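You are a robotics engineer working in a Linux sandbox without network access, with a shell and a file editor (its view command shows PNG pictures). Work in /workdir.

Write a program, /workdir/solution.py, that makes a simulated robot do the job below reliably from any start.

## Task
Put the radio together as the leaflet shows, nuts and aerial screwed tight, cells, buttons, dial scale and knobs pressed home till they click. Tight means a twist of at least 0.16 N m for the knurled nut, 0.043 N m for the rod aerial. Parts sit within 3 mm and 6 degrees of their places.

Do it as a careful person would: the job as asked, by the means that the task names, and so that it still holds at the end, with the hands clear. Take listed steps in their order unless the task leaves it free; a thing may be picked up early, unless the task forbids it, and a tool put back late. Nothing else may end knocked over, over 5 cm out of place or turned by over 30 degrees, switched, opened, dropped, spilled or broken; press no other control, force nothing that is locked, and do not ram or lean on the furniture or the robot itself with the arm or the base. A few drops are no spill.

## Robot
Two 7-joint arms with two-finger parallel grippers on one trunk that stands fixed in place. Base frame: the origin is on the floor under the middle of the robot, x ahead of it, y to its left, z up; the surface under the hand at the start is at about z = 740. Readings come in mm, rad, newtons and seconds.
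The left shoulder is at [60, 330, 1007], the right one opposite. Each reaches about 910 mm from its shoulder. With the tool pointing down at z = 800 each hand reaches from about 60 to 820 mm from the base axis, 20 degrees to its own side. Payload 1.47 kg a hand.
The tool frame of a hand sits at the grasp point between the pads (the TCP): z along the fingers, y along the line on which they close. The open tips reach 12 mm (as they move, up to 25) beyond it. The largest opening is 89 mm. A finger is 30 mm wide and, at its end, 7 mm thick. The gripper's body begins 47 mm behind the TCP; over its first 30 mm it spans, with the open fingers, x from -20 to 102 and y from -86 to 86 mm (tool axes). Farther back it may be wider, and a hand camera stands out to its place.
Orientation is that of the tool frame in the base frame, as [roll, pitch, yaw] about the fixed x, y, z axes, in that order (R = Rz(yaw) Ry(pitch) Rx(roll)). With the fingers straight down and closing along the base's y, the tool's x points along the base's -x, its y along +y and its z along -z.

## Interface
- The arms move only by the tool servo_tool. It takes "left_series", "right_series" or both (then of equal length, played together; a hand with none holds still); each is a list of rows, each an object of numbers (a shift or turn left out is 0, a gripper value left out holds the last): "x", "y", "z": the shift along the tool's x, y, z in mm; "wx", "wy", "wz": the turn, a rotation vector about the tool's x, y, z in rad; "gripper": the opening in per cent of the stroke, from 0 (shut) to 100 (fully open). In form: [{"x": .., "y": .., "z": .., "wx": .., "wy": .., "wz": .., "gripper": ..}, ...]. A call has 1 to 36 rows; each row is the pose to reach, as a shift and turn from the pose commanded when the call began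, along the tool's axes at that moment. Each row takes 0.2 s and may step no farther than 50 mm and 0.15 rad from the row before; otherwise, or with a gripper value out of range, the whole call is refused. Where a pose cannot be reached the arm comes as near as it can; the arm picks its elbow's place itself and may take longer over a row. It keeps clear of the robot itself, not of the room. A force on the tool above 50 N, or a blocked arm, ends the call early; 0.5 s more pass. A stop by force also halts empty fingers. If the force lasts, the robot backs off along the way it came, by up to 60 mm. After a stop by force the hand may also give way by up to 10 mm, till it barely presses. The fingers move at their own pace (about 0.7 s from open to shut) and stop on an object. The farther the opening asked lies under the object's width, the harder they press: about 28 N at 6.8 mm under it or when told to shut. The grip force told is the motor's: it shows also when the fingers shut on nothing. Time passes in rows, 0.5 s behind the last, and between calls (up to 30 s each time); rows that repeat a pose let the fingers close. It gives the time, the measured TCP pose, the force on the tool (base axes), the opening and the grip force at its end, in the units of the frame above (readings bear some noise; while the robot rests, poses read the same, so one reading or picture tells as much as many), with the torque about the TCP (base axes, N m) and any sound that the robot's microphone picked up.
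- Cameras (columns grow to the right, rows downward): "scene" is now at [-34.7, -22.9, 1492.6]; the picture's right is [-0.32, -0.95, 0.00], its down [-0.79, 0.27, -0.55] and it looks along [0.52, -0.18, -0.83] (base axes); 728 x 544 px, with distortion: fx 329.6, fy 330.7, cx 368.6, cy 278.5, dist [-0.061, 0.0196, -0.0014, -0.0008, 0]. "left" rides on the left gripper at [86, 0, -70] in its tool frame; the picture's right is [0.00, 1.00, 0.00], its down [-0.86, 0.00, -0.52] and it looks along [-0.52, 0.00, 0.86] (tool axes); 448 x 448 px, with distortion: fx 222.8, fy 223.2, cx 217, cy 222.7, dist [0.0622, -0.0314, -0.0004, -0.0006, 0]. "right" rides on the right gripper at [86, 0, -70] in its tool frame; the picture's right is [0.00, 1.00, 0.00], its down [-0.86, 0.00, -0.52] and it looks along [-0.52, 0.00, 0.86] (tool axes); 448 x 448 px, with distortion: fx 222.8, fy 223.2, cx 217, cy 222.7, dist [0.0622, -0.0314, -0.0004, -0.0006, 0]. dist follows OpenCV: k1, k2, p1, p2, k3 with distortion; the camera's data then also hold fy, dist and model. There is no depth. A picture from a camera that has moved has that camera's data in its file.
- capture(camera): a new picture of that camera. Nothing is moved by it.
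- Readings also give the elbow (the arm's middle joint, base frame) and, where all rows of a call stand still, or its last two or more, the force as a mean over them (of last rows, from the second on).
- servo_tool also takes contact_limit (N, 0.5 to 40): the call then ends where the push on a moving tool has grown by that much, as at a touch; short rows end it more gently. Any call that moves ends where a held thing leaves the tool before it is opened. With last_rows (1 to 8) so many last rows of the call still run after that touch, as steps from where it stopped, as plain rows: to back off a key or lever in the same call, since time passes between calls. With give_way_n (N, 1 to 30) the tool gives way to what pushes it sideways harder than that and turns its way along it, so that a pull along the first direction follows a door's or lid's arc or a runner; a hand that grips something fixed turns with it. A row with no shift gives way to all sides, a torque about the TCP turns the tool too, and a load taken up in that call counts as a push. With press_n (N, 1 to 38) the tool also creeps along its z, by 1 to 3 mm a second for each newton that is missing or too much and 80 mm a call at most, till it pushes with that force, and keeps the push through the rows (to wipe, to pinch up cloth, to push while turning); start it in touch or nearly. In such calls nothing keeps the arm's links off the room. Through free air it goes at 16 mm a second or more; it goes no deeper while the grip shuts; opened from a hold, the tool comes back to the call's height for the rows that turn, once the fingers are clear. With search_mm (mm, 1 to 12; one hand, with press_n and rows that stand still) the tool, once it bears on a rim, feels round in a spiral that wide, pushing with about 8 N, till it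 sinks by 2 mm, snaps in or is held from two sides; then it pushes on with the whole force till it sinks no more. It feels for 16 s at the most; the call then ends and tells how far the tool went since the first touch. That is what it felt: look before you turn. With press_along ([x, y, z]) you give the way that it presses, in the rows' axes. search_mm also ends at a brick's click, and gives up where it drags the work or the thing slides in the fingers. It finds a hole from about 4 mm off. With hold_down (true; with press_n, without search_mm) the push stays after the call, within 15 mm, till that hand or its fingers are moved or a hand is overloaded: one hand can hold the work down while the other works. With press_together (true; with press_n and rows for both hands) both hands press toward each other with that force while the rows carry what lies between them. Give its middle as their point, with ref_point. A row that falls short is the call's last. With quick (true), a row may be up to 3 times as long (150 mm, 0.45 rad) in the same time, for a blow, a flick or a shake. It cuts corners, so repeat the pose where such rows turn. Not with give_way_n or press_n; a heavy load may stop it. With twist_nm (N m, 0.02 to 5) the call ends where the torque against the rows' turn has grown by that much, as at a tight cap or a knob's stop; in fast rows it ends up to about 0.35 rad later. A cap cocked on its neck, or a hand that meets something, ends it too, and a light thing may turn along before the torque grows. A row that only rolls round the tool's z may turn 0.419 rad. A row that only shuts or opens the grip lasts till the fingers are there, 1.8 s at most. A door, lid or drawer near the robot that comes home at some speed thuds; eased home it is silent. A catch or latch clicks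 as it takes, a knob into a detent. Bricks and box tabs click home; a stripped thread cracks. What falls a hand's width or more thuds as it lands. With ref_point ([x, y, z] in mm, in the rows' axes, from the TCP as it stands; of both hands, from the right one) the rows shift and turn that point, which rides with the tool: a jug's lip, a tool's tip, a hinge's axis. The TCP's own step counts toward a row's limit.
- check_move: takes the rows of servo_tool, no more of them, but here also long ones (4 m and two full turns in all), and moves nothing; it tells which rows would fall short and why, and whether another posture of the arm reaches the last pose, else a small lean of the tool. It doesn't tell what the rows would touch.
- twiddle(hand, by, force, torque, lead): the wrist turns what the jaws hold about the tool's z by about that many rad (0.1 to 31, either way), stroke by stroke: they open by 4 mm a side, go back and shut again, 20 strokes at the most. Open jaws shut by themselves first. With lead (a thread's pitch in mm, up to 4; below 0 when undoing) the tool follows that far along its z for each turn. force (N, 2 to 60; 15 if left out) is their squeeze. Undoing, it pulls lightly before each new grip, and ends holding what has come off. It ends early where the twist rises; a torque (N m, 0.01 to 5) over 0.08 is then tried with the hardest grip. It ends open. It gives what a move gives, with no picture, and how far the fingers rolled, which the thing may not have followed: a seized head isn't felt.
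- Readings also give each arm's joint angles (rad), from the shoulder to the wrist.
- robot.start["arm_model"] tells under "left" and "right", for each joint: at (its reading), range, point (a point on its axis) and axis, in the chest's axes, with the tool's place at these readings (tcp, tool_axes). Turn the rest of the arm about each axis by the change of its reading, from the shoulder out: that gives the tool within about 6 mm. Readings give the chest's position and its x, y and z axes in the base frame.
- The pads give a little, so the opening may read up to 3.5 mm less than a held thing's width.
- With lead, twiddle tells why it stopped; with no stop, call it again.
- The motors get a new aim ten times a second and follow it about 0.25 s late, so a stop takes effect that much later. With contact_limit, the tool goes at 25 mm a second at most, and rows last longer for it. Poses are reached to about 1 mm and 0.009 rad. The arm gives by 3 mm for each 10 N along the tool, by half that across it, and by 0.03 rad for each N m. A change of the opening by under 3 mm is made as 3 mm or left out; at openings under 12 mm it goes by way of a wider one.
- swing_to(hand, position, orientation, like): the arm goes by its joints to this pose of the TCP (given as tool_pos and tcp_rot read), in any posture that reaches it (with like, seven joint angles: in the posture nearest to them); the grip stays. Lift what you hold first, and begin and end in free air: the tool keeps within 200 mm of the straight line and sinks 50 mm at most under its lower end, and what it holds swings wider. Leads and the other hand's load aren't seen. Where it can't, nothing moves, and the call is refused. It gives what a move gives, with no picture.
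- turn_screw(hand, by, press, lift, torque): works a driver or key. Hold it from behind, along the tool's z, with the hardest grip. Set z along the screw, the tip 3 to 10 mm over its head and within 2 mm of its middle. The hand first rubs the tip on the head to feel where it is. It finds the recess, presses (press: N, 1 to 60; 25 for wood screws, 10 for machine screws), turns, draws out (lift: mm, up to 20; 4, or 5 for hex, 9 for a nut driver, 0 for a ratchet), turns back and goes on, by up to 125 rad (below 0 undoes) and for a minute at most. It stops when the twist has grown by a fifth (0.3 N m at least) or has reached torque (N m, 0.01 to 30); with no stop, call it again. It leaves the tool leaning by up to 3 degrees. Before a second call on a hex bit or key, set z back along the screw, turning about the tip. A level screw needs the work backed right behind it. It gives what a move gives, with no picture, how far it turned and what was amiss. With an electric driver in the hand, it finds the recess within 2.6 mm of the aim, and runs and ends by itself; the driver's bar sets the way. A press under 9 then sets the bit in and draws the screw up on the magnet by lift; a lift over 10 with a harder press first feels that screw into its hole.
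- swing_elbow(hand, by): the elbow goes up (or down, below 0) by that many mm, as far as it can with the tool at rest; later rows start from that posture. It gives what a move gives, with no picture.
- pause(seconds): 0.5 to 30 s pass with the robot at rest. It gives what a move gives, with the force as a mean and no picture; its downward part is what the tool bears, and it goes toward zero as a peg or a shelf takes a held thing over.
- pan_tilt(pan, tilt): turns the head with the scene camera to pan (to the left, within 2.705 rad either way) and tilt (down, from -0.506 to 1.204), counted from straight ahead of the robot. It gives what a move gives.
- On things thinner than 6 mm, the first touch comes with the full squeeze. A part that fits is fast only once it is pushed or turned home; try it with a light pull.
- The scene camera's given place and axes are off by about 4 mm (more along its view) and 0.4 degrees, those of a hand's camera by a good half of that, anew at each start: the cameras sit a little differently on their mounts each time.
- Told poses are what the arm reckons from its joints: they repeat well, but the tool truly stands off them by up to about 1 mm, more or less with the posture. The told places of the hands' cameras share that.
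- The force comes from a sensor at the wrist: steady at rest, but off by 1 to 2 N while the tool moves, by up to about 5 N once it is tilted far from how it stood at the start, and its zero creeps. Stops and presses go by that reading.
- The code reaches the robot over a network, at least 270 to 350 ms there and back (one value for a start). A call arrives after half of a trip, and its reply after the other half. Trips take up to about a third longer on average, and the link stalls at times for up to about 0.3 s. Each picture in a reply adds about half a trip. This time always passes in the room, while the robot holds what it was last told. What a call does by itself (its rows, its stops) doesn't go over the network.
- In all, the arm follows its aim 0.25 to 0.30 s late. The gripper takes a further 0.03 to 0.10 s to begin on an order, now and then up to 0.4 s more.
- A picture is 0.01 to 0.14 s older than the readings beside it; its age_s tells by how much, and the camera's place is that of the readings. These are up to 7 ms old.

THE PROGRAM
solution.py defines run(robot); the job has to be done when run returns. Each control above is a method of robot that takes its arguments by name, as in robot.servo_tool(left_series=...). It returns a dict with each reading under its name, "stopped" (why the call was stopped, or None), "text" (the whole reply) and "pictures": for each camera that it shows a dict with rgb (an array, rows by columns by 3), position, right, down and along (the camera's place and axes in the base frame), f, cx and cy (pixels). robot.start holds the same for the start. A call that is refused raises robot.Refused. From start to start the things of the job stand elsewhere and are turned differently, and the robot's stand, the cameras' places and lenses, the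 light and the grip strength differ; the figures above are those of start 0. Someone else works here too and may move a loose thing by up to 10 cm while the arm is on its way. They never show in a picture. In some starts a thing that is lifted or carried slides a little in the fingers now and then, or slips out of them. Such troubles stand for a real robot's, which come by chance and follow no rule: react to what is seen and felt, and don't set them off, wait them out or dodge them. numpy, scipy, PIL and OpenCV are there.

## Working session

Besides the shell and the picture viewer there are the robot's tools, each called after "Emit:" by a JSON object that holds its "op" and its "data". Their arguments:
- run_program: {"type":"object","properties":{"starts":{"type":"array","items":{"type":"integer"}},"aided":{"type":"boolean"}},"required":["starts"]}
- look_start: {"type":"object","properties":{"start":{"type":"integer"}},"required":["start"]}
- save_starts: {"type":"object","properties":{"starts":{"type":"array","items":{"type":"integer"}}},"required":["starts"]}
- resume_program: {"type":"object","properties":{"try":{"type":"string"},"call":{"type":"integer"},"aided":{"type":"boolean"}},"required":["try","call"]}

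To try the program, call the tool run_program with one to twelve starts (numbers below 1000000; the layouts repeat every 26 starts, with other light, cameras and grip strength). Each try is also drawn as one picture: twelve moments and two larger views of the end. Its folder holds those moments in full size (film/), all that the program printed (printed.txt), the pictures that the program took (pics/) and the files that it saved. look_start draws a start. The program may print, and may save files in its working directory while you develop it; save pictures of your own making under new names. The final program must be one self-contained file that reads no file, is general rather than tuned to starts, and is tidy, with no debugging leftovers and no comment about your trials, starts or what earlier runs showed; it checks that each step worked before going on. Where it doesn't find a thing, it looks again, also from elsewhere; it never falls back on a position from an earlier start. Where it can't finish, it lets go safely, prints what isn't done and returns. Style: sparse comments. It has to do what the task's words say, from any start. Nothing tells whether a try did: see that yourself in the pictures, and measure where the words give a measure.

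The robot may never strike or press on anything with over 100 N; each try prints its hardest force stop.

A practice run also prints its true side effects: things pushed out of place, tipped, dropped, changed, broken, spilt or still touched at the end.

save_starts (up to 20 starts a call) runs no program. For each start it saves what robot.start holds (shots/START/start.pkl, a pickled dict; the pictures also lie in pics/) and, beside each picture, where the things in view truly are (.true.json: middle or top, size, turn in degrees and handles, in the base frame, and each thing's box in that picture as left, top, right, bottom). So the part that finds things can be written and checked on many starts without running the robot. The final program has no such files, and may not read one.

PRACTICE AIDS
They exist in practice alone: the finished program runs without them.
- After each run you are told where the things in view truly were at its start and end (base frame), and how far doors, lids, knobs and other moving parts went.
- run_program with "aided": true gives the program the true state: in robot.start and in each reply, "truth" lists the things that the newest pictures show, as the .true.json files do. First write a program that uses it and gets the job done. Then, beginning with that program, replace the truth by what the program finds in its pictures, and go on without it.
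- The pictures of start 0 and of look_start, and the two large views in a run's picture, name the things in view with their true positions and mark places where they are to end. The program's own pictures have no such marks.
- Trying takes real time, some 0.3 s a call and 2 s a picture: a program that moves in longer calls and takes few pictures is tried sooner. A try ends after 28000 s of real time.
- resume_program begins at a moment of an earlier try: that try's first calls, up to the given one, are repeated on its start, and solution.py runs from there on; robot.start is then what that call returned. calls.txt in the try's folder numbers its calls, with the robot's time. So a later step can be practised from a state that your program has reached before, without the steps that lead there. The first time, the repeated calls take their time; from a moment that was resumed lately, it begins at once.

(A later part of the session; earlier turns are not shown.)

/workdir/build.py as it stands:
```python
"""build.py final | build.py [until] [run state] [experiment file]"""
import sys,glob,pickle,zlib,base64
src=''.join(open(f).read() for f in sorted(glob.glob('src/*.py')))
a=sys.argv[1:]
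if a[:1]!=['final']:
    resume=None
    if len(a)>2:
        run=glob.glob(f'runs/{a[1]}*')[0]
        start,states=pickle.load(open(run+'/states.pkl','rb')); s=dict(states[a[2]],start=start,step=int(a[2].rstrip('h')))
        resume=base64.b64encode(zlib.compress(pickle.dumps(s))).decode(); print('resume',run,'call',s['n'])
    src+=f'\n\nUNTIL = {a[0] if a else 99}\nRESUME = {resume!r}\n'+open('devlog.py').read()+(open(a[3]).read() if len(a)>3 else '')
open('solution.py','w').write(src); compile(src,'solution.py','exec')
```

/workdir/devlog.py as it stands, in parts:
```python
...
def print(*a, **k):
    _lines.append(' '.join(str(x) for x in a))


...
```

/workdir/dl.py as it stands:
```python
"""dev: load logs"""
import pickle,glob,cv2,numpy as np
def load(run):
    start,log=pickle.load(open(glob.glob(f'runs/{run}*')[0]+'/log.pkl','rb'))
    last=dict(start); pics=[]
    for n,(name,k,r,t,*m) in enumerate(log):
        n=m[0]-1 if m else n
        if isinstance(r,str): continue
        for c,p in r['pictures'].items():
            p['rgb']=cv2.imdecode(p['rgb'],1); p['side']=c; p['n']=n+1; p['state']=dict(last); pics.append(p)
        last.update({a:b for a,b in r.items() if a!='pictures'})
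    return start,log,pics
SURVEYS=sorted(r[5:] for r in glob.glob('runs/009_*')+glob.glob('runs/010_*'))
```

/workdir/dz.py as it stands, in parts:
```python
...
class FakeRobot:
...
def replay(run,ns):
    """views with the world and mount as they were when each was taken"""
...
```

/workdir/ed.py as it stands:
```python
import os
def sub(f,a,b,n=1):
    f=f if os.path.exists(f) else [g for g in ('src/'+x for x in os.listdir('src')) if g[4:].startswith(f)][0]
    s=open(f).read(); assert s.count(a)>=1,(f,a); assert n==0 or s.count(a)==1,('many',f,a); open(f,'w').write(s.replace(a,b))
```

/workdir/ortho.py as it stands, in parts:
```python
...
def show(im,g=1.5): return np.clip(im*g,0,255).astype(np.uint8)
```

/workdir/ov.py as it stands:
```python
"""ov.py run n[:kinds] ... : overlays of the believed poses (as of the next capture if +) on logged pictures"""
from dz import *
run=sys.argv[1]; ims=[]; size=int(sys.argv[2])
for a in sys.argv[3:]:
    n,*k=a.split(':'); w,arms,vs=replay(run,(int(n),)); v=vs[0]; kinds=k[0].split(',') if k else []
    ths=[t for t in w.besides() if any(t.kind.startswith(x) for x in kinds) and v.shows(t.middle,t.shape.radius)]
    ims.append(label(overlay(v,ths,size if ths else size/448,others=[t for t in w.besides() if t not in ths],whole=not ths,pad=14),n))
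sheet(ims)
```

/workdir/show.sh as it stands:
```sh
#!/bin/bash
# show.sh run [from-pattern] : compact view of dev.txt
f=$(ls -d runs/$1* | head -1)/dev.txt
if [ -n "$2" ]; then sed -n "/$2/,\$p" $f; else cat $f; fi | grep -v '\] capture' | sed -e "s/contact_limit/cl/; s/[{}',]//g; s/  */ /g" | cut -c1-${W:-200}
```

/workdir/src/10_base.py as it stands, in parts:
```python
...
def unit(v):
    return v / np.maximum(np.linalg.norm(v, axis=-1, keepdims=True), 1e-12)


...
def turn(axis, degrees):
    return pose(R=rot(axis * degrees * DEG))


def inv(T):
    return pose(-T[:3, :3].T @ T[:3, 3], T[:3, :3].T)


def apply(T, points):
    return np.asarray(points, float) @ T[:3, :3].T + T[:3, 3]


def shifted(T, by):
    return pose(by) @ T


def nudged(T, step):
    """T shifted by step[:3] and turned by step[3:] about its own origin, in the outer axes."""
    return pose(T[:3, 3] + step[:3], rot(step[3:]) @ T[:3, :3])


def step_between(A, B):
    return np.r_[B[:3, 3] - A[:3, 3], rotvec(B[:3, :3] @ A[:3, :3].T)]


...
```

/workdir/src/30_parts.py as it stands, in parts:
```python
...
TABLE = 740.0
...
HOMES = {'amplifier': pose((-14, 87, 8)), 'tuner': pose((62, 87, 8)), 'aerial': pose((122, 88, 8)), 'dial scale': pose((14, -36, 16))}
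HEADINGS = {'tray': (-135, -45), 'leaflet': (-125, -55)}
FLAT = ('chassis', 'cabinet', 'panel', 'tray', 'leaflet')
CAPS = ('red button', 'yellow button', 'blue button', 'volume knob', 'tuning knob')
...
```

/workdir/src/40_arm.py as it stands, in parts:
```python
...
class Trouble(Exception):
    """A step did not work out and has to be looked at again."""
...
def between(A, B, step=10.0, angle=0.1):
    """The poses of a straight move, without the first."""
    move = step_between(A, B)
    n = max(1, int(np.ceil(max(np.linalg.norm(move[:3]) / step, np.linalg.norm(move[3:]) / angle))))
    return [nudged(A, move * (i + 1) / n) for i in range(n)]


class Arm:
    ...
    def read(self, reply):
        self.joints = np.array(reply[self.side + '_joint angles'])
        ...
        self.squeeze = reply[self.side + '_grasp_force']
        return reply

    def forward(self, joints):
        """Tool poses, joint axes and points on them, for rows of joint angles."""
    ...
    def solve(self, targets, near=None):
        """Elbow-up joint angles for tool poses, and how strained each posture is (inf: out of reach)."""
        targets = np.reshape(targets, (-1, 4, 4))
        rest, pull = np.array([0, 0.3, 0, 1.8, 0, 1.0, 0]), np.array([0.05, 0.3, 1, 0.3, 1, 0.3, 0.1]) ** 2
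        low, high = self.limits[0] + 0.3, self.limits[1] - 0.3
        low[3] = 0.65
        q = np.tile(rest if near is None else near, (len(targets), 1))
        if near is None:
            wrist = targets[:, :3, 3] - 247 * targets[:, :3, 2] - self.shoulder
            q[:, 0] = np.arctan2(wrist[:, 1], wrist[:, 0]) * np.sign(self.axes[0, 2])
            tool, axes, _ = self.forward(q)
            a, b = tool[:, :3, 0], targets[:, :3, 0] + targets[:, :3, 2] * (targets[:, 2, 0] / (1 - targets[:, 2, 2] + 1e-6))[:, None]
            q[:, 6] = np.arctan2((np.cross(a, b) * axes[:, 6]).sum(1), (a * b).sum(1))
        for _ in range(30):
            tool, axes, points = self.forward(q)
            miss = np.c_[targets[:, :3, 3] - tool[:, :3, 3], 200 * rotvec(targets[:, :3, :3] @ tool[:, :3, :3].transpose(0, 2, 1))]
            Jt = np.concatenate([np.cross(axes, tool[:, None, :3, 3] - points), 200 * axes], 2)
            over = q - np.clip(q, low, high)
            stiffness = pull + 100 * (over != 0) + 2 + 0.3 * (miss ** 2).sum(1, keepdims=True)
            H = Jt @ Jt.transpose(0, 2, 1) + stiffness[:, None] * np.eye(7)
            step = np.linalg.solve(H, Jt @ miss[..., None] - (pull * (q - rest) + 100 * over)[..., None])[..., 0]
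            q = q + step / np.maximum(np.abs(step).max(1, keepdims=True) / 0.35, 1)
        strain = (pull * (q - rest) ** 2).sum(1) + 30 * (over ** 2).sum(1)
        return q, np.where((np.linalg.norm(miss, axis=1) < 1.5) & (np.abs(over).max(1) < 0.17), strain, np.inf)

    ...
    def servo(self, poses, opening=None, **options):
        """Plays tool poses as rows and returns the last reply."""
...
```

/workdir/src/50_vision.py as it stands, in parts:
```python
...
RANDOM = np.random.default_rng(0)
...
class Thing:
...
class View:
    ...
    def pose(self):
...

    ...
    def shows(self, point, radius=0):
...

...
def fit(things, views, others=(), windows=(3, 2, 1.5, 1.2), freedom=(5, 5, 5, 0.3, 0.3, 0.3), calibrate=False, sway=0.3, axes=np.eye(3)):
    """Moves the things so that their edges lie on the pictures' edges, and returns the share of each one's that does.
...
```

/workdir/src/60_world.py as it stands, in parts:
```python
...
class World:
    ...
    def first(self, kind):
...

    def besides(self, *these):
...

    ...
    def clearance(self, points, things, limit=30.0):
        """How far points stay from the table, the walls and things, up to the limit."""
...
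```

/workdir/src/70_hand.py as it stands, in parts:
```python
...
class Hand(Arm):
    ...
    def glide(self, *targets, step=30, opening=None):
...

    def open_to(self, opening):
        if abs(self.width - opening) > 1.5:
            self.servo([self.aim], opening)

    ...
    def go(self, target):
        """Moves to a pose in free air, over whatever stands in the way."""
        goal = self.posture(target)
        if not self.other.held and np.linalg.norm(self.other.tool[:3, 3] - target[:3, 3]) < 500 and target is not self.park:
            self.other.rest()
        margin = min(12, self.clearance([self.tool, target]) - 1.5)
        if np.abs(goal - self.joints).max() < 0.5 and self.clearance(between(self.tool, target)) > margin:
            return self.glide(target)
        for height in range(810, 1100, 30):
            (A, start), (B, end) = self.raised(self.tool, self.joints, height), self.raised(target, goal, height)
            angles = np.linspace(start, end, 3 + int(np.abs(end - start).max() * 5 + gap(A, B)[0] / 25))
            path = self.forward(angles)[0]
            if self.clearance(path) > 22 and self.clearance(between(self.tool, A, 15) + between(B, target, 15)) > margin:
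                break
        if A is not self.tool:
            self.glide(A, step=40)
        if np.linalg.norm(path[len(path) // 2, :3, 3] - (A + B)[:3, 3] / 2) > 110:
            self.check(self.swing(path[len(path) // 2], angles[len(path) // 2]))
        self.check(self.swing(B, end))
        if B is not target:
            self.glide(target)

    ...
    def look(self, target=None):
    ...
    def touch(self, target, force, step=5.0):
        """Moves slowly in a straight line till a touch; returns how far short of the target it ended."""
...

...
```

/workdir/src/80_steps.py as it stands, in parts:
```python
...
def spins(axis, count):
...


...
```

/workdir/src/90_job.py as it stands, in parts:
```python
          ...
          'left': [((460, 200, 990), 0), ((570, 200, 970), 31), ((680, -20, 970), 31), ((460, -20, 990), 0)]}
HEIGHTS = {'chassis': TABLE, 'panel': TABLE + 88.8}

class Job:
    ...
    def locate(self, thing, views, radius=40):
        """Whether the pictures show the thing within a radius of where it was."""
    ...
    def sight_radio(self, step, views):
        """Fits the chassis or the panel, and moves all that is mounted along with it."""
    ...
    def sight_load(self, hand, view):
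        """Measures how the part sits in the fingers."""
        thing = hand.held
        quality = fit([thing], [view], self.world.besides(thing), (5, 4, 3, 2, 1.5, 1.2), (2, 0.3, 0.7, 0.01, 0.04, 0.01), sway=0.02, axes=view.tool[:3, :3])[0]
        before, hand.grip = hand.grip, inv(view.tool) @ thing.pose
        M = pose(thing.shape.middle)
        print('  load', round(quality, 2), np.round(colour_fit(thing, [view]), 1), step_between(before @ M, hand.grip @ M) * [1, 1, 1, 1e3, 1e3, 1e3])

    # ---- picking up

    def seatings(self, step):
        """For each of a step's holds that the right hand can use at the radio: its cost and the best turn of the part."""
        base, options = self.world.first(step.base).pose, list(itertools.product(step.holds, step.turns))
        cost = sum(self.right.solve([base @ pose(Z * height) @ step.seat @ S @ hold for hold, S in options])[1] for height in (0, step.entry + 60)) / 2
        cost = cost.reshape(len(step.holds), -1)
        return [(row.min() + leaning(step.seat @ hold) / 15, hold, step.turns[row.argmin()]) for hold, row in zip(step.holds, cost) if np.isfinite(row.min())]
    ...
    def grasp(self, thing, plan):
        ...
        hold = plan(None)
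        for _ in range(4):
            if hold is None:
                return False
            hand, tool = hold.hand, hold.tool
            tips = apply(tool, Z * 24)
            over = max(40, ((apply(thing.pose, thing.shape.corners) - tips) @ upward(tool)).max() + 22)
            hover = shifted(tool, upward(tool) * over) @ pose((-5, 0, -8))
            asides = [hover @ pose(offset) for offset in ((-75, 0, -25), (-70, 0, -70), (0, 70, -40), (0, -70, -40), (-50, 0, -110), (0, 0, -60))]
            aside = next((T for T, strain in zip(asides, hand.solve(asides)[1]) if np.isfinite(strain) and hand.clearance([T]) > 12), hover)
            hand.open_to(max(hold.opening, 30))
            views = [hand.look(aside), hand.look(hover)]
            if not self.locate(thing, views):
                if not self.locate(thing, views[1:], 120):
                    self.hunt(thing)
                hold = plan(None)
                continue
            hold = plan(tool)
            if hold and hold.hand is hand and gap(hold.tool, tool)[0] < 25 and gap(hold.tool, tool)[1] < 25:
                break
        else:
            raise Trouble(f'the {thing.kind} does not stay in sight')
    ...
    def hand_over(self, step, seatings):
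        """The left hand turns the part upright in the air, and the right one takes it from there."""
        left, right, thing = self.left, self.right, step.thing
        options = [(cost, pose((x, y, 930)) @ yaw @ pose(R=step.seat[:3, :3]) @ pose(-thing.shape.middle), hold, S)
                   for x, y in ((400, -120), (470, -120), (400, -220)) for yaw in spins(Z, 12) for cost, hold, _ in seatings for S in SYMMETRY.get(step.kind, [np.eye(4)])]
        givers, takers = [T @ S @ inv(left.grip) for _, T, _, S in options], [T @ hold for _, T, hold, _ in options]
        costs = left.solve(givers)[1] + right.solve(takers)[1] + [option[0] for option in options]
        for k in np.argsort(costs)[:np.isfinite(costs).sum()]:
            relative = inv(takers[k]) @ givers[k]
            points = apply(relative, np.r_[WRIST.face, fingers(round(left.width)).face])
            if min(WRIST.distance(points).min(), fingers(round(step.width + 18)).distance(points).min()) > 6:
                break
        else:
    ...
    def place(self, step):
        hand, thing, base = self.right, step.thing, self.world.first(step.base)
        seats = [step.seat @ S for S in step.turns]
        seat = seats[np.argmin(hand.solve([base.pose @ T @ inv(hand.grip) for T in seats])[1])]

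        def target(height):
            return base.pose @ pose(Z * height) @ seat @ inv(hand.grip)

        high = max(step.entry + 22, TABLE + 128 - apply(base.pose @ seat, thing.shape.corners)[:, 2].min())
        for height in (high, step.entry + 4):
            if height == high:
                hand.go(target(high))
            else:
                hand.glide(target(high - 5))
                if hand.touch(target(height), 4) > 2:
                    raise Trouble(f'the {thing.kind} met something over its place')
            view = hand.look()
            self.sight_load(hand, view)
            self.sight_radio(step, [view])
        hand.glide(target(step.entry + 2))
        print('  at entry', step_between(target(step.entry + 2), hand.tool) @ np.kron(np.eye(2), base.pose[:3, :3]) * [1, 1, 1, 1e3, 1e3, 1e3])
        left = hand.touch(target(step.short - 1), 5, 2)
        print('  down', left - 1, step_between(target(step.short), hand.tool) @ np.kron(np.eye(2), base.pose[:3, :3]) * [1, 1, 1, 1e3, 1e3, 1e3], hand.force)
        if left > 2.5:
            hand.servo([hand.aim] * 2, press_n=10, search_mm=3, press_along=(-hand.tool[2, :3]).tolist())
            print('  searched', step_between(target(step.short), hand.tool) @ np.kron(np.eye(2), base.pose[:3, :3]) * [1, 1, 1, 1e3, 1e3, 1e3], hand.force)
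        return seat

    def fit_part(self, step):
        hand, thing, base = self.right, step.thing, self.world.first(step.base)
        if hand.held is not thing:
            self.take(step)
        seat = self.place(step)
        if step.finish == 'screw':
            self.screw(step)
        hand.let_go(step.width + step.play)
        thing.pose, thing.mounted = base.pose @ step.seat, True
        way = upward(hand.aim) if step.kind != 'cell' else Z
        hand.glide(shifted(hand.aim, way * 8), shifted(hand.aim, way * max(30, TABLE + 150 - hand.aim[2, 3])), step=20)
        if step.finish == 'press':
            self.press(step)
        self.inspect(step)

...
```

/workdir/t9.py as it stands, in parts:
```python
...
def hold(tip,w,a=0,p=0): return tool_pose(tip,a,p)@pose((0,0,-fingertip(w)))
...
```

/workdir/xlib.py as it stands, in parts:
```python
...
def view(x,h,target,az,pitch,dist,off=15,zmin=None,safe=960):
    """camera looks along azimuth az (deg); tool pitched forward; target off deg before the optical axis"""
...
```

View /workdir/runs/015_start0/film.png

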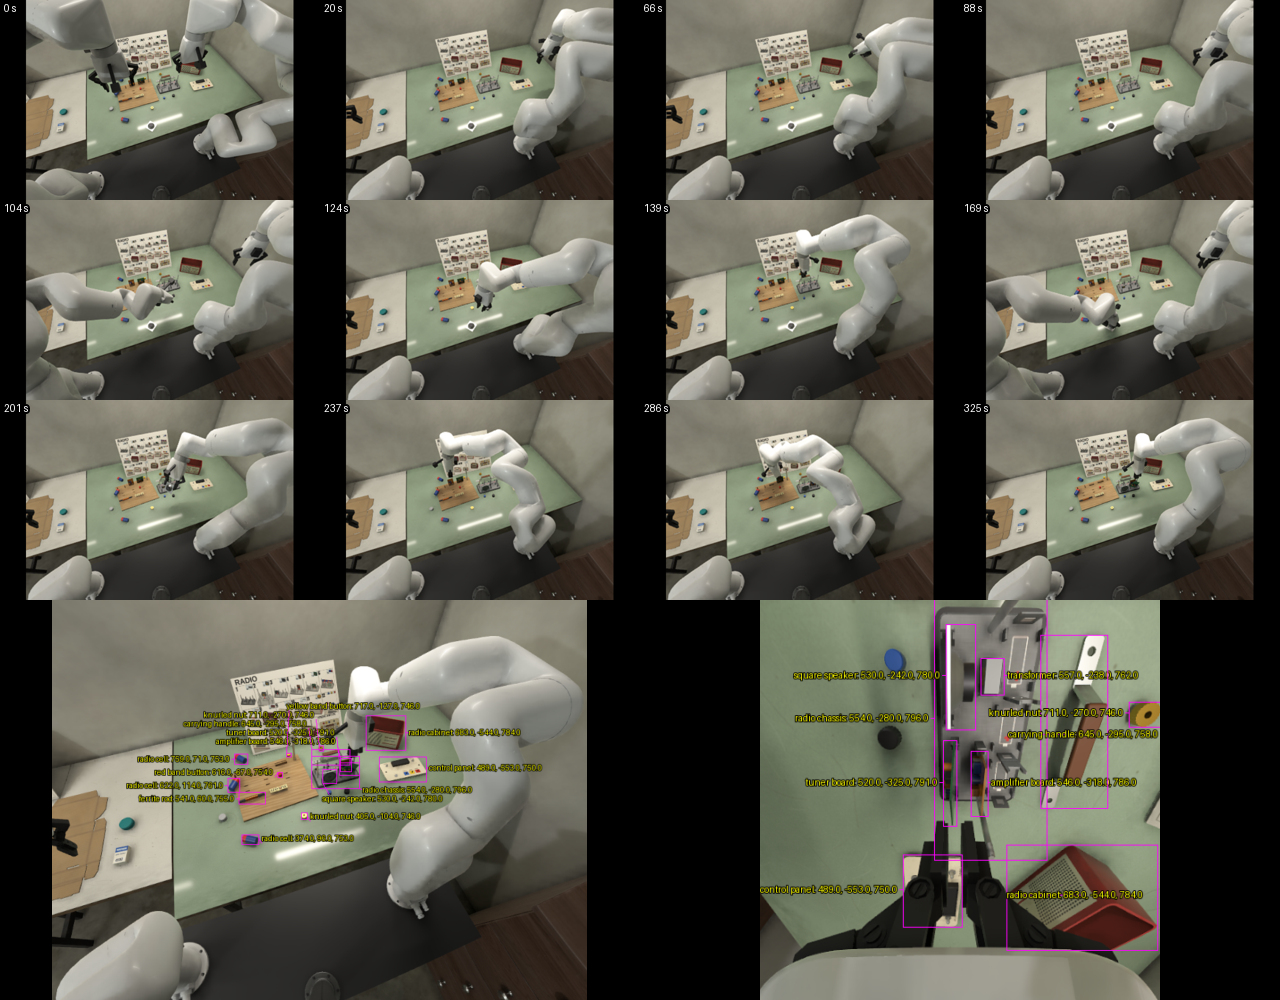

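```bash
cd /workdir && python3 ov.py 015 448 87 89 112:amp 114:amp 138:tun 140:tun 126 129 148 151 135 157
```

```text
(no output)
```

View /workdir/tmp/a.png

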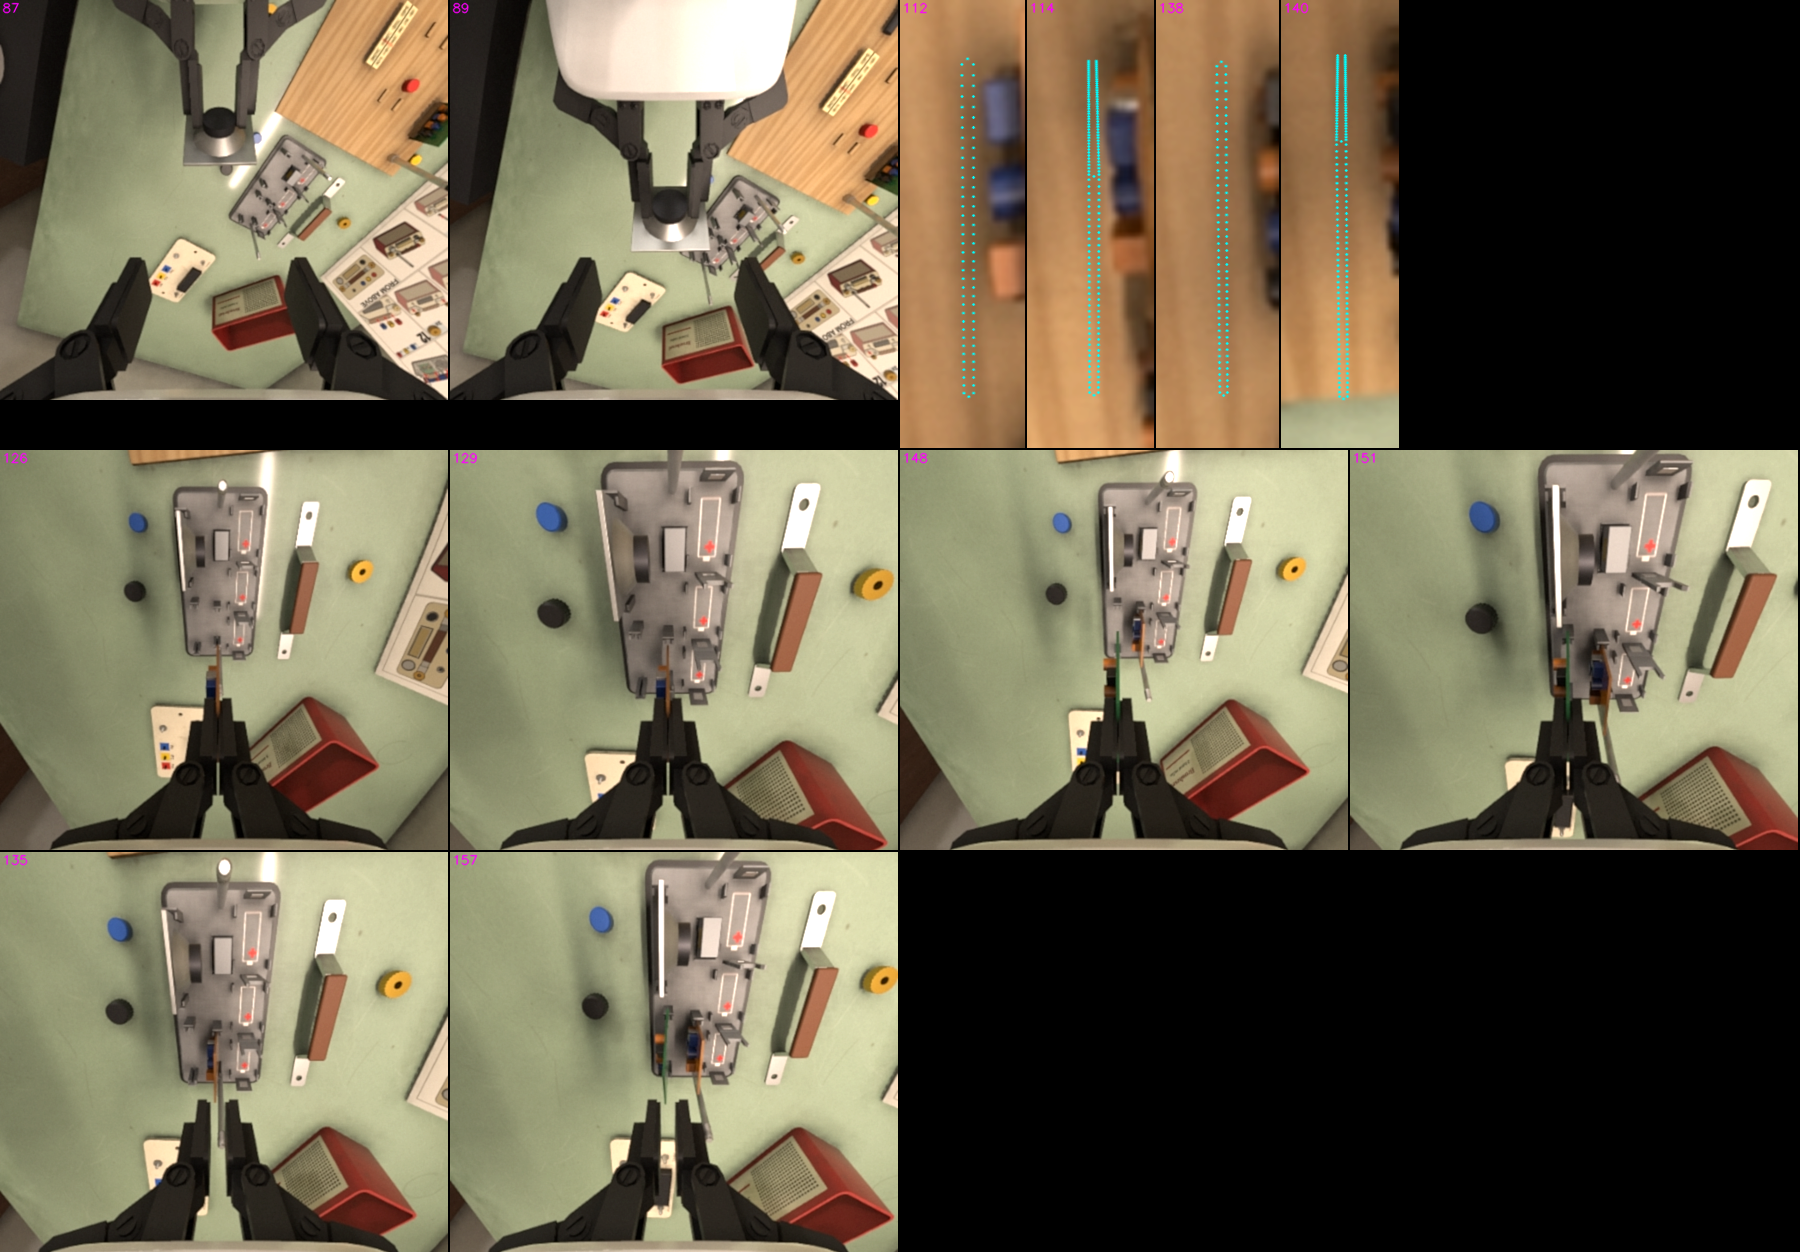

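```bash
cd /workdir && cat > tmp/q.py <<'E'
from dz import *
start,log,pics=dl.load('015')
for n in [p['n'] for p in pics if p['side']!='scene' and p['n']>20]:
    w,arms,vs=replay('015',(n,)); t=w.first('tray'); T=t.pose.copy()
    if not vs[0].shows(t.middle,60): continue
    q=fit([t],vs,w.besides(t),(14,12,10,8,6,5,4,3,2,1.2),(10,10,.01,1e-4,1e-4,.1))
    print(n,vs[0].arm.side,q,step_between(T,t.pose)*[1,1,1,1e3,1e3,1e3],T[:3,3])
E
PYTHONPATH=. python3 tmp/q.py; W=220 ./show.sh 015 | head -24
```

```text
 [1] 3.8 swing l [299.7 430.0 1059.5] F [-0.2 0.3 -0.1] w 88.8 
 [2] 8.0 swing r [459.6 -159.6 989.9] F [-0.3 0.0 -0.1] w 88.8 
 [4] 10.4 swing r [530.0 -159.8 970.6] F [-0.1 -2.6 0.3] w 88.8 
 [6] 13.8 swing r [679.9 -398.9 970.2] F [-0.2 -2.9 0.3] w 88.8 
 [8] 17.0 swing r [460.1 -399.6 990.3] F [0.2 -0.1 -0.5] w 88.8 
 [10] 20.1 servo r 8 [459.8 -640.4 989.6] F [0.1 0.1 -0.2] w 88.8 
 [12] 22.6 swing r [550.6 -639.2 969.0] F [-0.2 -2.6 0.4] w 88.8 
 [14] 24.9 swing l [459.7 199.7 989.6] F [-0.3 -0.4 -0.1] w 88.8 
 [16] 27.4 swing l [569.4 199.7 970.0] F [-0.7 -0.2 -0.3] w 88.8 
 [18] 30.7 swing l [679.7 -19.2 970.7] F [-0.4 0.0 -0.2] w 88.8 
 [20] 33.7 swing l [460.1 -19.4 990.4] F [0.0 0.2 0.3] w 88.8 
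right [-0.01 -2.78 -5.81 0. -1.61 2.08]
left [ 1.44 0.24 1.22 0.08 -3.68 -0.37]
survey tray 0.58 [571 -26 760] | leaflet 0.65 [846 -192 871] | cabinet 0.49 [684 -544 784] | panel 0.66 [490 -553 750] | chassis 0.46 [556 -285 797] | handle 0.59 [644 -296 758] | cell 0.67 [759 72 753] | cell 0.68 [373 
 [22] 66.5 swing l [300.1 430.4 1060.0] F [-0.9 0.1 0.3] w 88.8 
 [23] 68.5 swing r [546.9 -288.5 897.1] F [0.1 0.6 -0.1] w 88.8 
 [25] 71.9 swing r [551.0 -276.1 896.4] F [0.2 0.0 -0.1] w 88.8 
 [27] 75.3 swing r [564.5 -280.4 897.1] F [0.2 0.4 -0.4] w 88.8 
 [29] 82.2 swing r [560.7 -293.6 897.0] F [-0.1 -0.1 0.0] w 88.8 
calibrate 4 [0.57] [ 0.09 -1.65 -5.84 0.06 -1.21 2.45] [ 555.56 -286. 740. ] -90.04944796107578
=== 0 transformer at call 30
STEP transformer
 [31] 84.6 servo l 1 g31 [300.9 430.1 1060.0] F [-0.5 -0.1 0.0] w 30.8 
 [32] 87.7 swing r [329.8 -639.4 1059.5] F [0.2 0.2 -0.2] w 88.8 Traceback (most recent call last):
  File "/workdir/tmp/q.py", line 1, in <module>
    from dz import *
  File "/workdir/dz.py", line 3, in <module>
    for _f in sorted(glob.glob('src/*.py')): exec(compile(open(_f).read(),_f,'exec'))
                                             ~~~~^^^^^^^^^^^^^^^^^^^^^^^^^^^^^^^^^^^^
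  File "src/10_base.py", line 5, in <module>
    import cv2
ModuleNotFoundError: No module named 'cv2'
```

```bash
cd /workdir && echo $PYTHONPATH; cp tmp/q.py q.py; python3 q.py
```

```text
  File "/workdir/q.py", line 4, in <module>
    w,arms,vs=replay('015',(n,)); t=w.first('tray'); T=t.pose.copy()
                                                       ^^^^^^^^^^^
AttributeError: 'NoneType' object has no attribute 'copy'
```

```bash
cd /workdir && sed -i "s/p\['n'\]>20/p['n']>22/" q.py; python3 q.py
```

```text
24 right [0.88] [-0.09 -1.08 -0.    0.    0.   -2.77] [571.02 -25.9  740.  ]
26 right [0.77] [-0.54 -2.16 -0.   -0.   -0.   -3.09] [571.02 -25.9  740.  ]
28 right [0.74] [-1.67 -2.52 -0.    0.    0.   -2.78] [571.02 -25.9  740.  ]
34 left [0.78] [-0.24 -0.56 -0.    0.   -0.   -3.64] [571.02 -25.9  740.  ]
36 left [0.82] [-0.49 -0.43 -0.   -0.   -0.   -4.04] [571.02 -25.9  740.  ]
56 right [0.63] [-1.44 -1.66 -0.   -0.   -0.   -2.93] [571.02 -25.9  740.  ]
63 right [0.79] [-1.29 -1.96  0.   -0.   -0.   -3.89] [571.02 -25.9  740.  ]
66 right [0.75] [-1.74 -1.58  0.    0.    0.   -1.5 ] [571.02 -25.9  740.  ]
71 right [0.75] [-1.33 -2.07  0.   -0.01 -0.   -4.16] [571.02 -25.9  740.  ]
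87 right [0.67] [11.1  -2.39  0.    0.    0.   76.72] [571.02 -25.9  740.  ]
89 right [0.43] [13.68 -2.7  -0.    0.    0.   75.4 ] [571.02 -25.9  740.  ]
99 right [0.48] [10.77 -1.4  -0.   -0.   -0.   88.64] [571.02 -25.9  740.  ]
102 right [0.8] [11.44 -3.34 -0.    0.   -0.   74.92] [571.02 -25.9  740.  ]
107 right [0.55] [11.21 -0.66 -0.    0.    0.   75.81] [571.02 -25.9  740.  ]
112 right [0.23] [ 0.93 -5.63 -0.   -0.    0.   20.97] [571.02 -25.9  740.  ]
114 right [0.66] [11.71 -2.61  0.   -0.    0.   77.7 ] [571.02 -25.9  740.  ]
116 right [0.27] [ 1.16 -4.51  0.   -0.    0.   54.66] [571.02 -25.9  740.  ]
118 right [0.73] [11.55 -2.65  0.   -0.    0.   77.46] [571.02 -25.9  740.  ]
138 right [0.43] [-3.54 -4.02  0.   -0.    0.   74.06] [571.02 -25.9  740.  ]
140 right [0.31] [  1.21 -19.2   -0.    -0.    -0.    10.46] [571.02 -25.9  740.  ]
```

```bash
cd /workdir && cat > q.py <<'E'
from dz import *
start,log,pics=dl.load('015'); r=FakeRobot(start); arms={s:Arm(r,s) for s in('left','right')}; last=dict(start)
for name,k,rep,t,n in log:
    if name=='swing_to':
        a=arms[k['hand']]; q0=np.array(last[a.side+'_joint angles']); q1=np.array(rep[a.side+'_joint angles']); like=np.array(k['like'])
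        if np.abs(like-q1).max()>.1 or n==84: print(n,q0,q1,like,rep['clock']-last['clock'])
        if n==84:
            for qq in (q1,like): print(a.forward(np.linspace(q0,qq,9))[0][:,:3,3].round().tolist())
            print(rep['text'][-400:])
    if name!='capture': last.update(rep)
E
python3 q.py
```

```text
84 [ 1.03  0.16  0.04  2.32 -0.01  0.67  0.19] [ 2.06  1.9  -1.51  2.27  0.23 -1.25  1.74] [ 0.84  0.78  0.18  2.22 -0.08 -1.4  -0.11] 3.9000000000000057
[[277.0, -58.0, 817.0], [318.0, -50.0, 743.0], [369.0, -21.0, 683.0], [431.0, 15.0, 657.0], [495.0, 36.0, 672.0], [543.0, 23.0, 728.0], [551.0, -31.0, 807.0], [500.0, -114.0, 883.0], [385.0, -196.0, 930.0]]
[[277.0, -58.0, 817.0], [304.0, -104.0, 811.0], [328.0, -144.0, 813.0], [348.0, -177.0, 823.0], [363.0, -202.0, 838.0], [375.0, -217.0, 858.0], [382.0, -221.0, 882.0], [386.0, -214.0, 906.0], [386.0, -196.0, 930.0]]
ht_tcp_rot: [3.138, -0.003, -0.522]
right_force: [-0.2, -0.2, -0.1]
right_wrist_torque: [0.03, -0.03, -0.01]
right_gripper_width: 16.7
right_grasp_force: 0.1
right_joint angles: [-0.787, -0.236, -0.058, 2.023, -0.016, 1.351, -0.318]
right_elbow: [45.1, -320.0, 1304.0]
chest position: [-0.0, 0.0, 1007.2]
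chest axes: [[1.0, 0.0, 0.0], [0.0, 1.0, 0.0], [0.0, 0.0, 1.0]]
head pan, tilt: [-0.328, 0.988]
```

```bash
cd /workdir && cat > q.py <<'E'
from ed import sub
sub('40',"        low[3] = 0.65\n","        low[3], low[5] = 0.65, -0.8\n")
sub('70',"for height in range(810, 1100, 30):","for height in range(870, 1100, 30):")
sub('30',"HEADINGS = {'tray': (-135, -45), 'leaflet': (-125, -55)}\nFLAT = ('chassis', 'cabinet', 'panel', 'tray', 'leaflet')",
 "BOARDS = ('amplifier', 'tuner')\nHEADINGS = dict.fromkeys(('tray', 'leaflet', *BOARDS), (-135, -45))\nFLAT = ('chassis', 'cabinet', 'panel', 'tray', 'leaflet', *BOARDS)")
sub('90',"""            asides = [hover @ pose(offset) for offset in ((-75, 0, -25), (-70, 0, -70), (0, 70, -40), (0, -70, -40), (-50, 0, -110), (0, 0, -60))]
            aside = next((T for T, strain in zip(asides, hand.solve(asides)[1]) if np.isfinite(strain) and hand.clearance([T]) > 12), hover)
            hand.open_to(max(hold.opening, 30))
            views = [hand.look(aside), hand.look(hover)]
            if not self.locate(thing, views):
                if not self.locate(thing, views[1:], 120):""","""            asides = [hover @ pose(offset) for offset in (FLANKS if thing.kind in BOARDS else ASIDES)]
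            asides = [T for T, strain in zip(asides, hand.solve(asides)[1]) if np.isfinite(strain) and hand.clearance([T]) > 12]
            hand.open_to(max(hold.opening, 30))
            views = [hand.look(T) for T in (*asides[:1 + (thing.kind in BOARDS)], hover)]
            if not self.locate(thing, views):
                if not self.locate(thing, views[-1:], 120):""")
sub('90',"HEIGHTS = {","""ASIDES = ((-75, 0, -25), (-70, 0, -70), (0, 70, -40), (0, -70, -40), (-50, 0, -110), (0, 0, -60))
FLANKS = ((-45, 85, -10), (-45, -85, -10), (-45, 60, -50), (-45, -60, -50), (0, 70, -40), (0, -70, -40))
HEIGHTS = {""")
sub('90',"""pose((x, y, 930)) @ yaw @ pose(R=step.seat[:3, :3])""","""pose((x, y, 950)) @ yaw @ turn(X, tilt) @ pose(R=step.seat[:3, :3])""")
sub('90',"""for x, y in ((400, -120), (470, -120), (400, -220)) for yaw in spins(Z, 12)""","""for x, y in ((450, -120), (450, -220)) for tilt in (0, 30) for yaw in spins(Z, 12)""")
sub('90',"""        quality = fit([thing], [view], self.world.besides(thing), (5, 4, 3, 2, 1.5, 1.2), (2, 0.3, 0.7, 0.01, 0.04, 0.01), sway=0.02, axes=view.tool[:3, :3])[0]
        before, hand.grip = hand.grip, inv(view.tool) @ thing.pose
        M = pose(thing.shape.middle)
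""","""        M = pose(thing.shape.middle)
        free = Thing(thing.kind, thing.pose)
        quality = fit([free], [view], self.world.besides(thing), (8, 6, 5, 4, 3, 2, 1.5, 1.2), (2, 0.3, 3, 0.01, 0.1, 0.01), sway=0.02, axes=view.tool[:3, :3])[0]
        print('  free', round(quality, 2), step_between(hand.grip @ M, inv(view.tool) @ free.pose @ M) * [1, 1, 1, 1e3, 1e3, 1e3])
        sight = unit(thing.middle - view.pose[:3, 3])
        across = unit(np.cross(view.tool[:3, 1], sight))
        axes = np.c_[across, np.cross(sight, across), sight]
        quality = fit([thing], [view], self.world.besides(thing), (3, 2, 1.5, 1.2), (0.15, 0.15, 0.02, 0.002, 0.001, 0.002), sway=0.02, axes=axes)[0]
        before, hand.grip = hand.grip, inv(view.tool) @ thing.pose
""")
E
python3 q.py; cat > e7.py <<'E'
def experiment(job):
    h = job.right; T0 = h.aim
    for k, (dx, dy, a) in enumerate(((0, 0, 0), (-90, 30, 40), (-130, -100, 170))):
        T = shifted(T0 @ turn(Z, a), (dx, dy, 40)); h.go(T)
        for j in range(2):
            T = shifted(T, (RANDOM.normal(), RANDOM.normal(), -12)); h.servo(between(h.aim, T, 3), contact_limit=4)
            print('  down', step_between(h.tool, T) * [1, 1, 1, 1e3, 1e3, 1e3])
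            for _ in range(2):
                h.servo([nudged(h.aim, step_between(h.tool, T))] * 2)
                print('   fix', step_between(h.tool, T) * [1, 1, 1, 1e3, 1e3, 1e3])
            for _ in range(3):
                T = shifted(T, -3 * Z); h.servo(between(h.aim, shifted(h.aim, -3 * Z), 2), contact_limit=4)
                print('    on', step_between(h.tool, T) * [1, 1, 1, 1e3, 1e3, 1e3])
E
python3 build.py 4 015 1 e7.py
```

```text
resume runs/015_start0 call 71
```

Emit:
{"op": "resume_program", "data": {"try": "015_start0", "call": 71}}

```text
start 0: the program ran to its end; ended at 211 s after 40 calls; force stops 0; side effects: none; picture: runs/016_start0/film.png
truly, at the start (base frame, mm): radio chassis middle [556.0, -286.0, 796.0], turned -90.0 degrees; transformer middle [701.0, 112.0, 755.0], turned -24.0 degrees; square speaker middle [278.0, -59.0, 750.0], turned -140.0 degrees; amplifier board middle [654.0, -13.0, 783.0], turned -90.0 degrees; tuner board middle [655.0, -89.0, 778.0], turned -90.0 degrees; ferrite rod middle [534.0, 65.0, 754.0], turned -90.0 degrees; radio cabinet middle [683.0, -544.0, 784.0], turned -123.0 degrees; control panel middle [489.0, -553.0, 750.0], turned 86.0 degrees; carrying handle middle [645.0, -295.0, 758.0], turned -90.0 degrees; radio cell middle [759.0, 71.0, 753.0], turned 39.0 degrees; radio cell middle [374.0, 96.0, 753.0], turned 59.0 degrees; radio cell middle [620.0, 113.0, 761.0], turned -40.0 degrees; knurled nut middle [711.0, -270.0, 746.0], turned 161.0 degrees; knurled nut middle [405.0, -104.0, 746.0], turned 156.0 degrees; red band button middle [602.0, -67.0, 754.0], turned -171.0 degrees; yellow band button middle [708.0, -129.0, 746.0], turned -19.0 degrees
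truly, at the end (base frame, mm): radio chassis middle [555.0, -286.0, 796.0], turned -90.0 degrees; transformer middle [557.0, -244.0, 762.0], turned -90.0 degrees; square speaker middle [278.0, -59.0, 750.0], turned -140.0 degrees; amplifier board middle [654.0, -13.0, 783.0], turned -90.0 degrees; tuner board middle [655.0, -89.0, 778.0], turned -90.0 degrees; ferrite rod middle [534.0, 65.0, 754.0], turned -90.0 degrees; radio cabinet middle [683.0, -544.0, 784.0], turned -123.0 degrees; control panel middle [489.0, -553.0, 750.0], turned 86.0 degrees; carrying handle middle [645.0, -295.0, 758.0], turned -90.0 degrees; radio cell middle [759.0, 71.0, 753.0], turned 39.0 degrees; radio cell middle [374.0, 96.0, 753.0], turned 59.0 degrees; radio cell middle [620.0, 113.0, 761.0], turned -40.0 degrees; knurled nut middle [711.0, -270.0, 746.0], turned 161.0 degrees; knurled nut middle [405.0, -104.0, 746.0], turned 156.0 degrees; red band button middle [602.0, -67.0, 754.0], turned -171.0 degrees; yellow band button middle [708.0, -129.0, 746.0], turned -19.0 degrees
real 35 cpu 1 calls 111 in calls 35
```

```bash
cd /workdir && grep -v '\[[0-9]*\] ' runs/016_start0/dev.txt; head -3 runs/016_start0/dev.txt; tail -3 runs/016_start0/calls.txt
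```

```text
  down [-0.11 -0.88 -0.2  -0.13  0.01 -2.54]
   fix [-0.01  0.12 -0.5  -0.13  0.01  5.46]
   fix [-0.01  0.22  0.7  -0.13  0.01 -2.54]
    on [ 0.09  0.32  0.9  -0.13  0.01 -2.54]
    on [-0.21  0.12  0.8  -0.13  0.01 -2.54]
    on [-0.11  0.12 -0.2  -0.13  0.01 -2.54]
  down [ 0.03 -0.57  0.1  -0.13  0.01 -2.54]
   fix [-0.07 -0.47 -0.1  -0.13  0.01  5.46]
   fix [ 0.23  0.83 -0.   -0.13  0.01 -2.54]
    on [ 0.43  0.63 -0.7  -0.13  0.01 -2.54]
    on [ 0.23  0.73 -0.5  -0.13  0.01 -2.54]
    on [ 0.03  0.63 -0.5  -0.13  0.01 -2.54]
  down [-0.17  0.12 -0.2  -1.7  -0.51 -2.67]
   fix [-0.17  0.12 -0.5  -1.7  -0.51 -2.67]
   fix [ 0.63 -0.58  0.8  -2.35 -1.27  5.33]
    on [ 0.33 -0.48  0.9  -2.35 -1.27  5.33]
    on [ 0.53 -0.58  0.9  -2.35 -1.27  5.33]
    on [ 0.33 -0.38 -0.   -2.35 -1.27  5.33]
  down [-0.06 -0.33 -0.1  -1.46 -3.33 -2.66]
   fix [ 0.04 -0.53 -0.3   2.07  5.48  6.29]
   fix [ 0.14  0.67 -0.3  -1.46 -3.33 -2.66]
    on [-0.16  0.57 -0.3  -1.46 -3.33 -2.66]
    on [-0.06  0.47 -0.1  -1.46 -3.33 -2.66]
    on [-0.36  0.37  0.3  -1.46 -3.33 -2.66]
  down [-0.04 -0.91 -0.1   1.78 -0.08  4.6 ]
   fix [ 0.26 -0.11 -0.4   1.6   0.91 -4.41]
   fix [ 0.16 -0.11 -0.4   1.6   0.91 -4.41]
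    on [ 0.06  0.29  0.3   1.6   0.91 -4.41]
    on [ 0.36  0.19  0.4   1.6   0.91 -4.41]
    on [-0.14  0.09  0.5   1.6   0.91 -4.41]
  down [ 0.24 -0.17 -0.4   1.6   0.91 -4.41]
   fix [ 0.24 -0.17 -0.5   0.62  0.74  3.59]
   fix [-0.16 -0.27  0.9   0.62  0.74  3.59]
    on [-0.06 -0.17  0.3   0.62  0.74  3.59]
    on [-0.36 -0.27  0.5   0.62  0.74  3.59]
    on [-0.26 -0.17  0.5   0.62  0.74  3.59]
    [72] 153.3 servo r 2   [555.2, -239.5, 929.9] F [0.2, 0.2, -0.5] w 16.7 
    [73] 155.2 servo r 5 {'contact_limit': 4}  [556.1, -239.4, 918.2] F [0.3, 0.1, 0.0] w 16.7 
  down [-0.11 -0.88 -0.2  -0.13  0.01 -2.54]
109 208.4 s servo_tool
110 209.7 s servo_tool
111 210.9 s servo_tool
```

```bash
cd /workdir && cat > q.py <<'E'
from ed import sub
s=open('src/90_job.py').read()
a=s.index("        high = max(step.entry + 22"); b=s.index("    def fit_part")
s=s[:a]+'''        high = max(step.entry + 22, TABLE + 128 - apply(base.pose @ seat, thing.shape.corners)[:, 2].min())
        hand.go(target(high))
        view = hand.look()
        self.sight_load(hand, view)
        self.sight_radio(step, [view])
        hand.glide(target(high - 5))
        if hand.touch(target(step.entry + 6), 4) > 2:
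            raise Trouble(f'the {thing.kind} met something over its place')
        for dx, dy in PROBES:
            view = hand.look()
            self.sight_load(hand, view)
            self.sight_radio(step, [view])
            hand.creep(shifted(target(step.entry + 3), hand.aim[:3, :3] @ (dx, dy, 0)))
            print('  at entry', dx, dy, step_between(target(step.entry + 3), hand.tool) @ np.kron(np.eye(2), base.pose[:3, :3]) * [1, 1, 1, 1e3, 1e3, 1e3])
            left = hand.touch(shifted(hand.aim, Z * (step.short - step.entry - 4.5)), 5, 2) - 1.5
            print('  down', round(left, 1), step_between(target(step.short), hand.tool) @ np.kron(np.eye(2), base.pose[:3, :3]) * [1, 1, 1, 1e3, 1e3, 1e3], hand.force)
            if left < 1.5:
                return seat
            hand.glide(shifted(hand.aim, Z * (step.entry + 6 - step.short - left)), step=5)
        raise Trouble(f'the {thing.kind} does not go in')

'''+s[b:]
s=s.replace("HEIGHTS = {","PROBES = ((0, 0), (1.2, 0), (-1.2, 0), (0, 1), (0, -1), (2.4, 0), (-2.4, 0))\nHEIGHTS = {")
open('src/90_job.py','w').write(s)
sub('70','''    def open_to(self''','''    def creep(self, target):
        """A short move, with the arm's lag made up for."""
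        self.glide(target, step=3)
        miss = step_between(self.tool, target) * (1, 1, 0, 0, 0, 0)
        if np.linalg.norm(miss) > 0.55:
            self.glide(nudged(self.aim, 0.8 * miss))

    def open_to(self''')
E
python3 q.py; cat > show.sh <<'E'
#!/bin/bash
# show.sh run [from-pattern] : compact view of dev.txt (ALL=1 shows plain moves too)
f=$(ls -d runs/$1* | head -1)/dev.txt
if [ -n "$2" ]; then sed -n "/$2/,${3:+/$3/}${3:-\$}p" $f 2>/dev/null || sed -n "/$2/,/$3/p" $f; else cat $f; fi | grep -v '\] capture\|^STEP' | 
 sed -e "s/contact_limit/cl/; s/[{}',]//g; s/  */ /g; s/stopped in row \([0-9]*\) ([a-z]* hand): the force on the tool changed by as much as was asked.*got/TOUCH \1/; s/; the commanded pose is now//; s/\[ /[/g; s/ \]/]/g" |
 if [ -n "$ALL" ]; then cat; else grep -v '^ \[[0-9]*\] .* w [-0-9.]* $'; fi | cut -c1-${W:-220}
E
python3 build.py 8 015 1
```

```text
resume runs/015_start0 call 71
```

Emit:
{"op": "resume_program", "data": {"try": "015_start0", "call": 71}}

```text
start 0: the program ran to its end; ended at 455 s after 179 calls; force stops 0; side effects: none; picture: runs/017_start0/film.png
truly, at the start (base frame, mm): radio chassis middle [556.0, -286.0, 796.0], turned -90.0 degrees; transformer middle [701.0, 112.0, 755.0], turned -24.0 degrees; square speaker middle [278.0, -59.0, 750.0], turned -140.0 degrees; amplifier board middle [654.0, -13.0, 783.0], turned -90.0 degrees; tuner board middle [655.0, -89.0, 778.0], turned -90.0 degrees; ferrite rod middle [534.0, 65.0, 754.0], turned -90.0 degrees; radio cabinet middle [683.0, -544.0, 784.0], turned -123.0 degrees; control panel middle [489.0, -553.0, 750.0], turned 86.0 degrees; carrying handle middle [645.0, -295.0, 758.0], turned -90.0 degrees; radio cell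 middle [759.0, 71.0, 753.0], turned 39.0 degrees; radio cell middle [374.0, 96.0, 753.0], turned 59.0 degrees; radio cell middle [620.0, 113.0, 761.0], turned -40.0 degrees; knurled nut middle [711.0, -270.0, 746.0], turned 161.0 degrees; knurled nut middle [405.0, -104.0, 746.0], turned 156.0 degrees; red band button middle [602.0, -67.0, 754.0], turned -171.0 degrees; yellow band button middle [708.0, -129.0, 746.0], turned -19.0 degrees
truly, at the end (base frame, mm): radio chassis middle [559.0, -285.0, 796.0], turned -90.0 degrees; square speaker middle [535.0, -247.0, 780.0], turned 90.0 degrees; amplifier board middle [552.0, -324.0, 786.0], turned -90.0 degrees; tuner board middle [527.0, -325.0, 781.0], turned -90.0 degrees; ferrite rod middle [529.0, 64.0, 755.0], turned -89.0 degrees; radio cabinet middle [683.0, -544.0, 784.0], turned -123.0 degrees; control panel middle [489.0, -553.0, 750.0], turned 86.0 degrees; carrying handle middle [645.0, -295.0, 758.0], turned -90.0 degrees; radio cell middle [334.0, -208.0, 765.0], turned 166.0 degrees; radio cell middle [374.0, 96.0, 753.0], turned 59.0 degrees; knurled nut middle [405.0, -104.0, 746.0], turned 156.0 degrees; red band button middle [598.0, -67.0, 754.0], turned -170.0 degrees; blue band button middle [460.0, -216.0, 746.0], turned -106.0 degrees; volume knob middle [458.0, -291.0, 748.0], turned 166.0 degrees; tuning knob middle [494.0, 176.0, 748.0], turned -134.0 degrees; dial scale middle [530.0, -41.0, 758.0], turned -90.0 degrees
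lution.py", line 960, in go
    self.check(self.swing(B, end))
               ~~~~~~~~~~^^^^^^^^
  File "solution.py", line 436, in swing
    raise Trouble(f'the {self.side} arm cannot swing there: {refusal}')
<run_path>.Trouble: the left arm cannot swing there: it found no way there; nothing moved

real 303 cpu 11 calls 250 in calls 293
```

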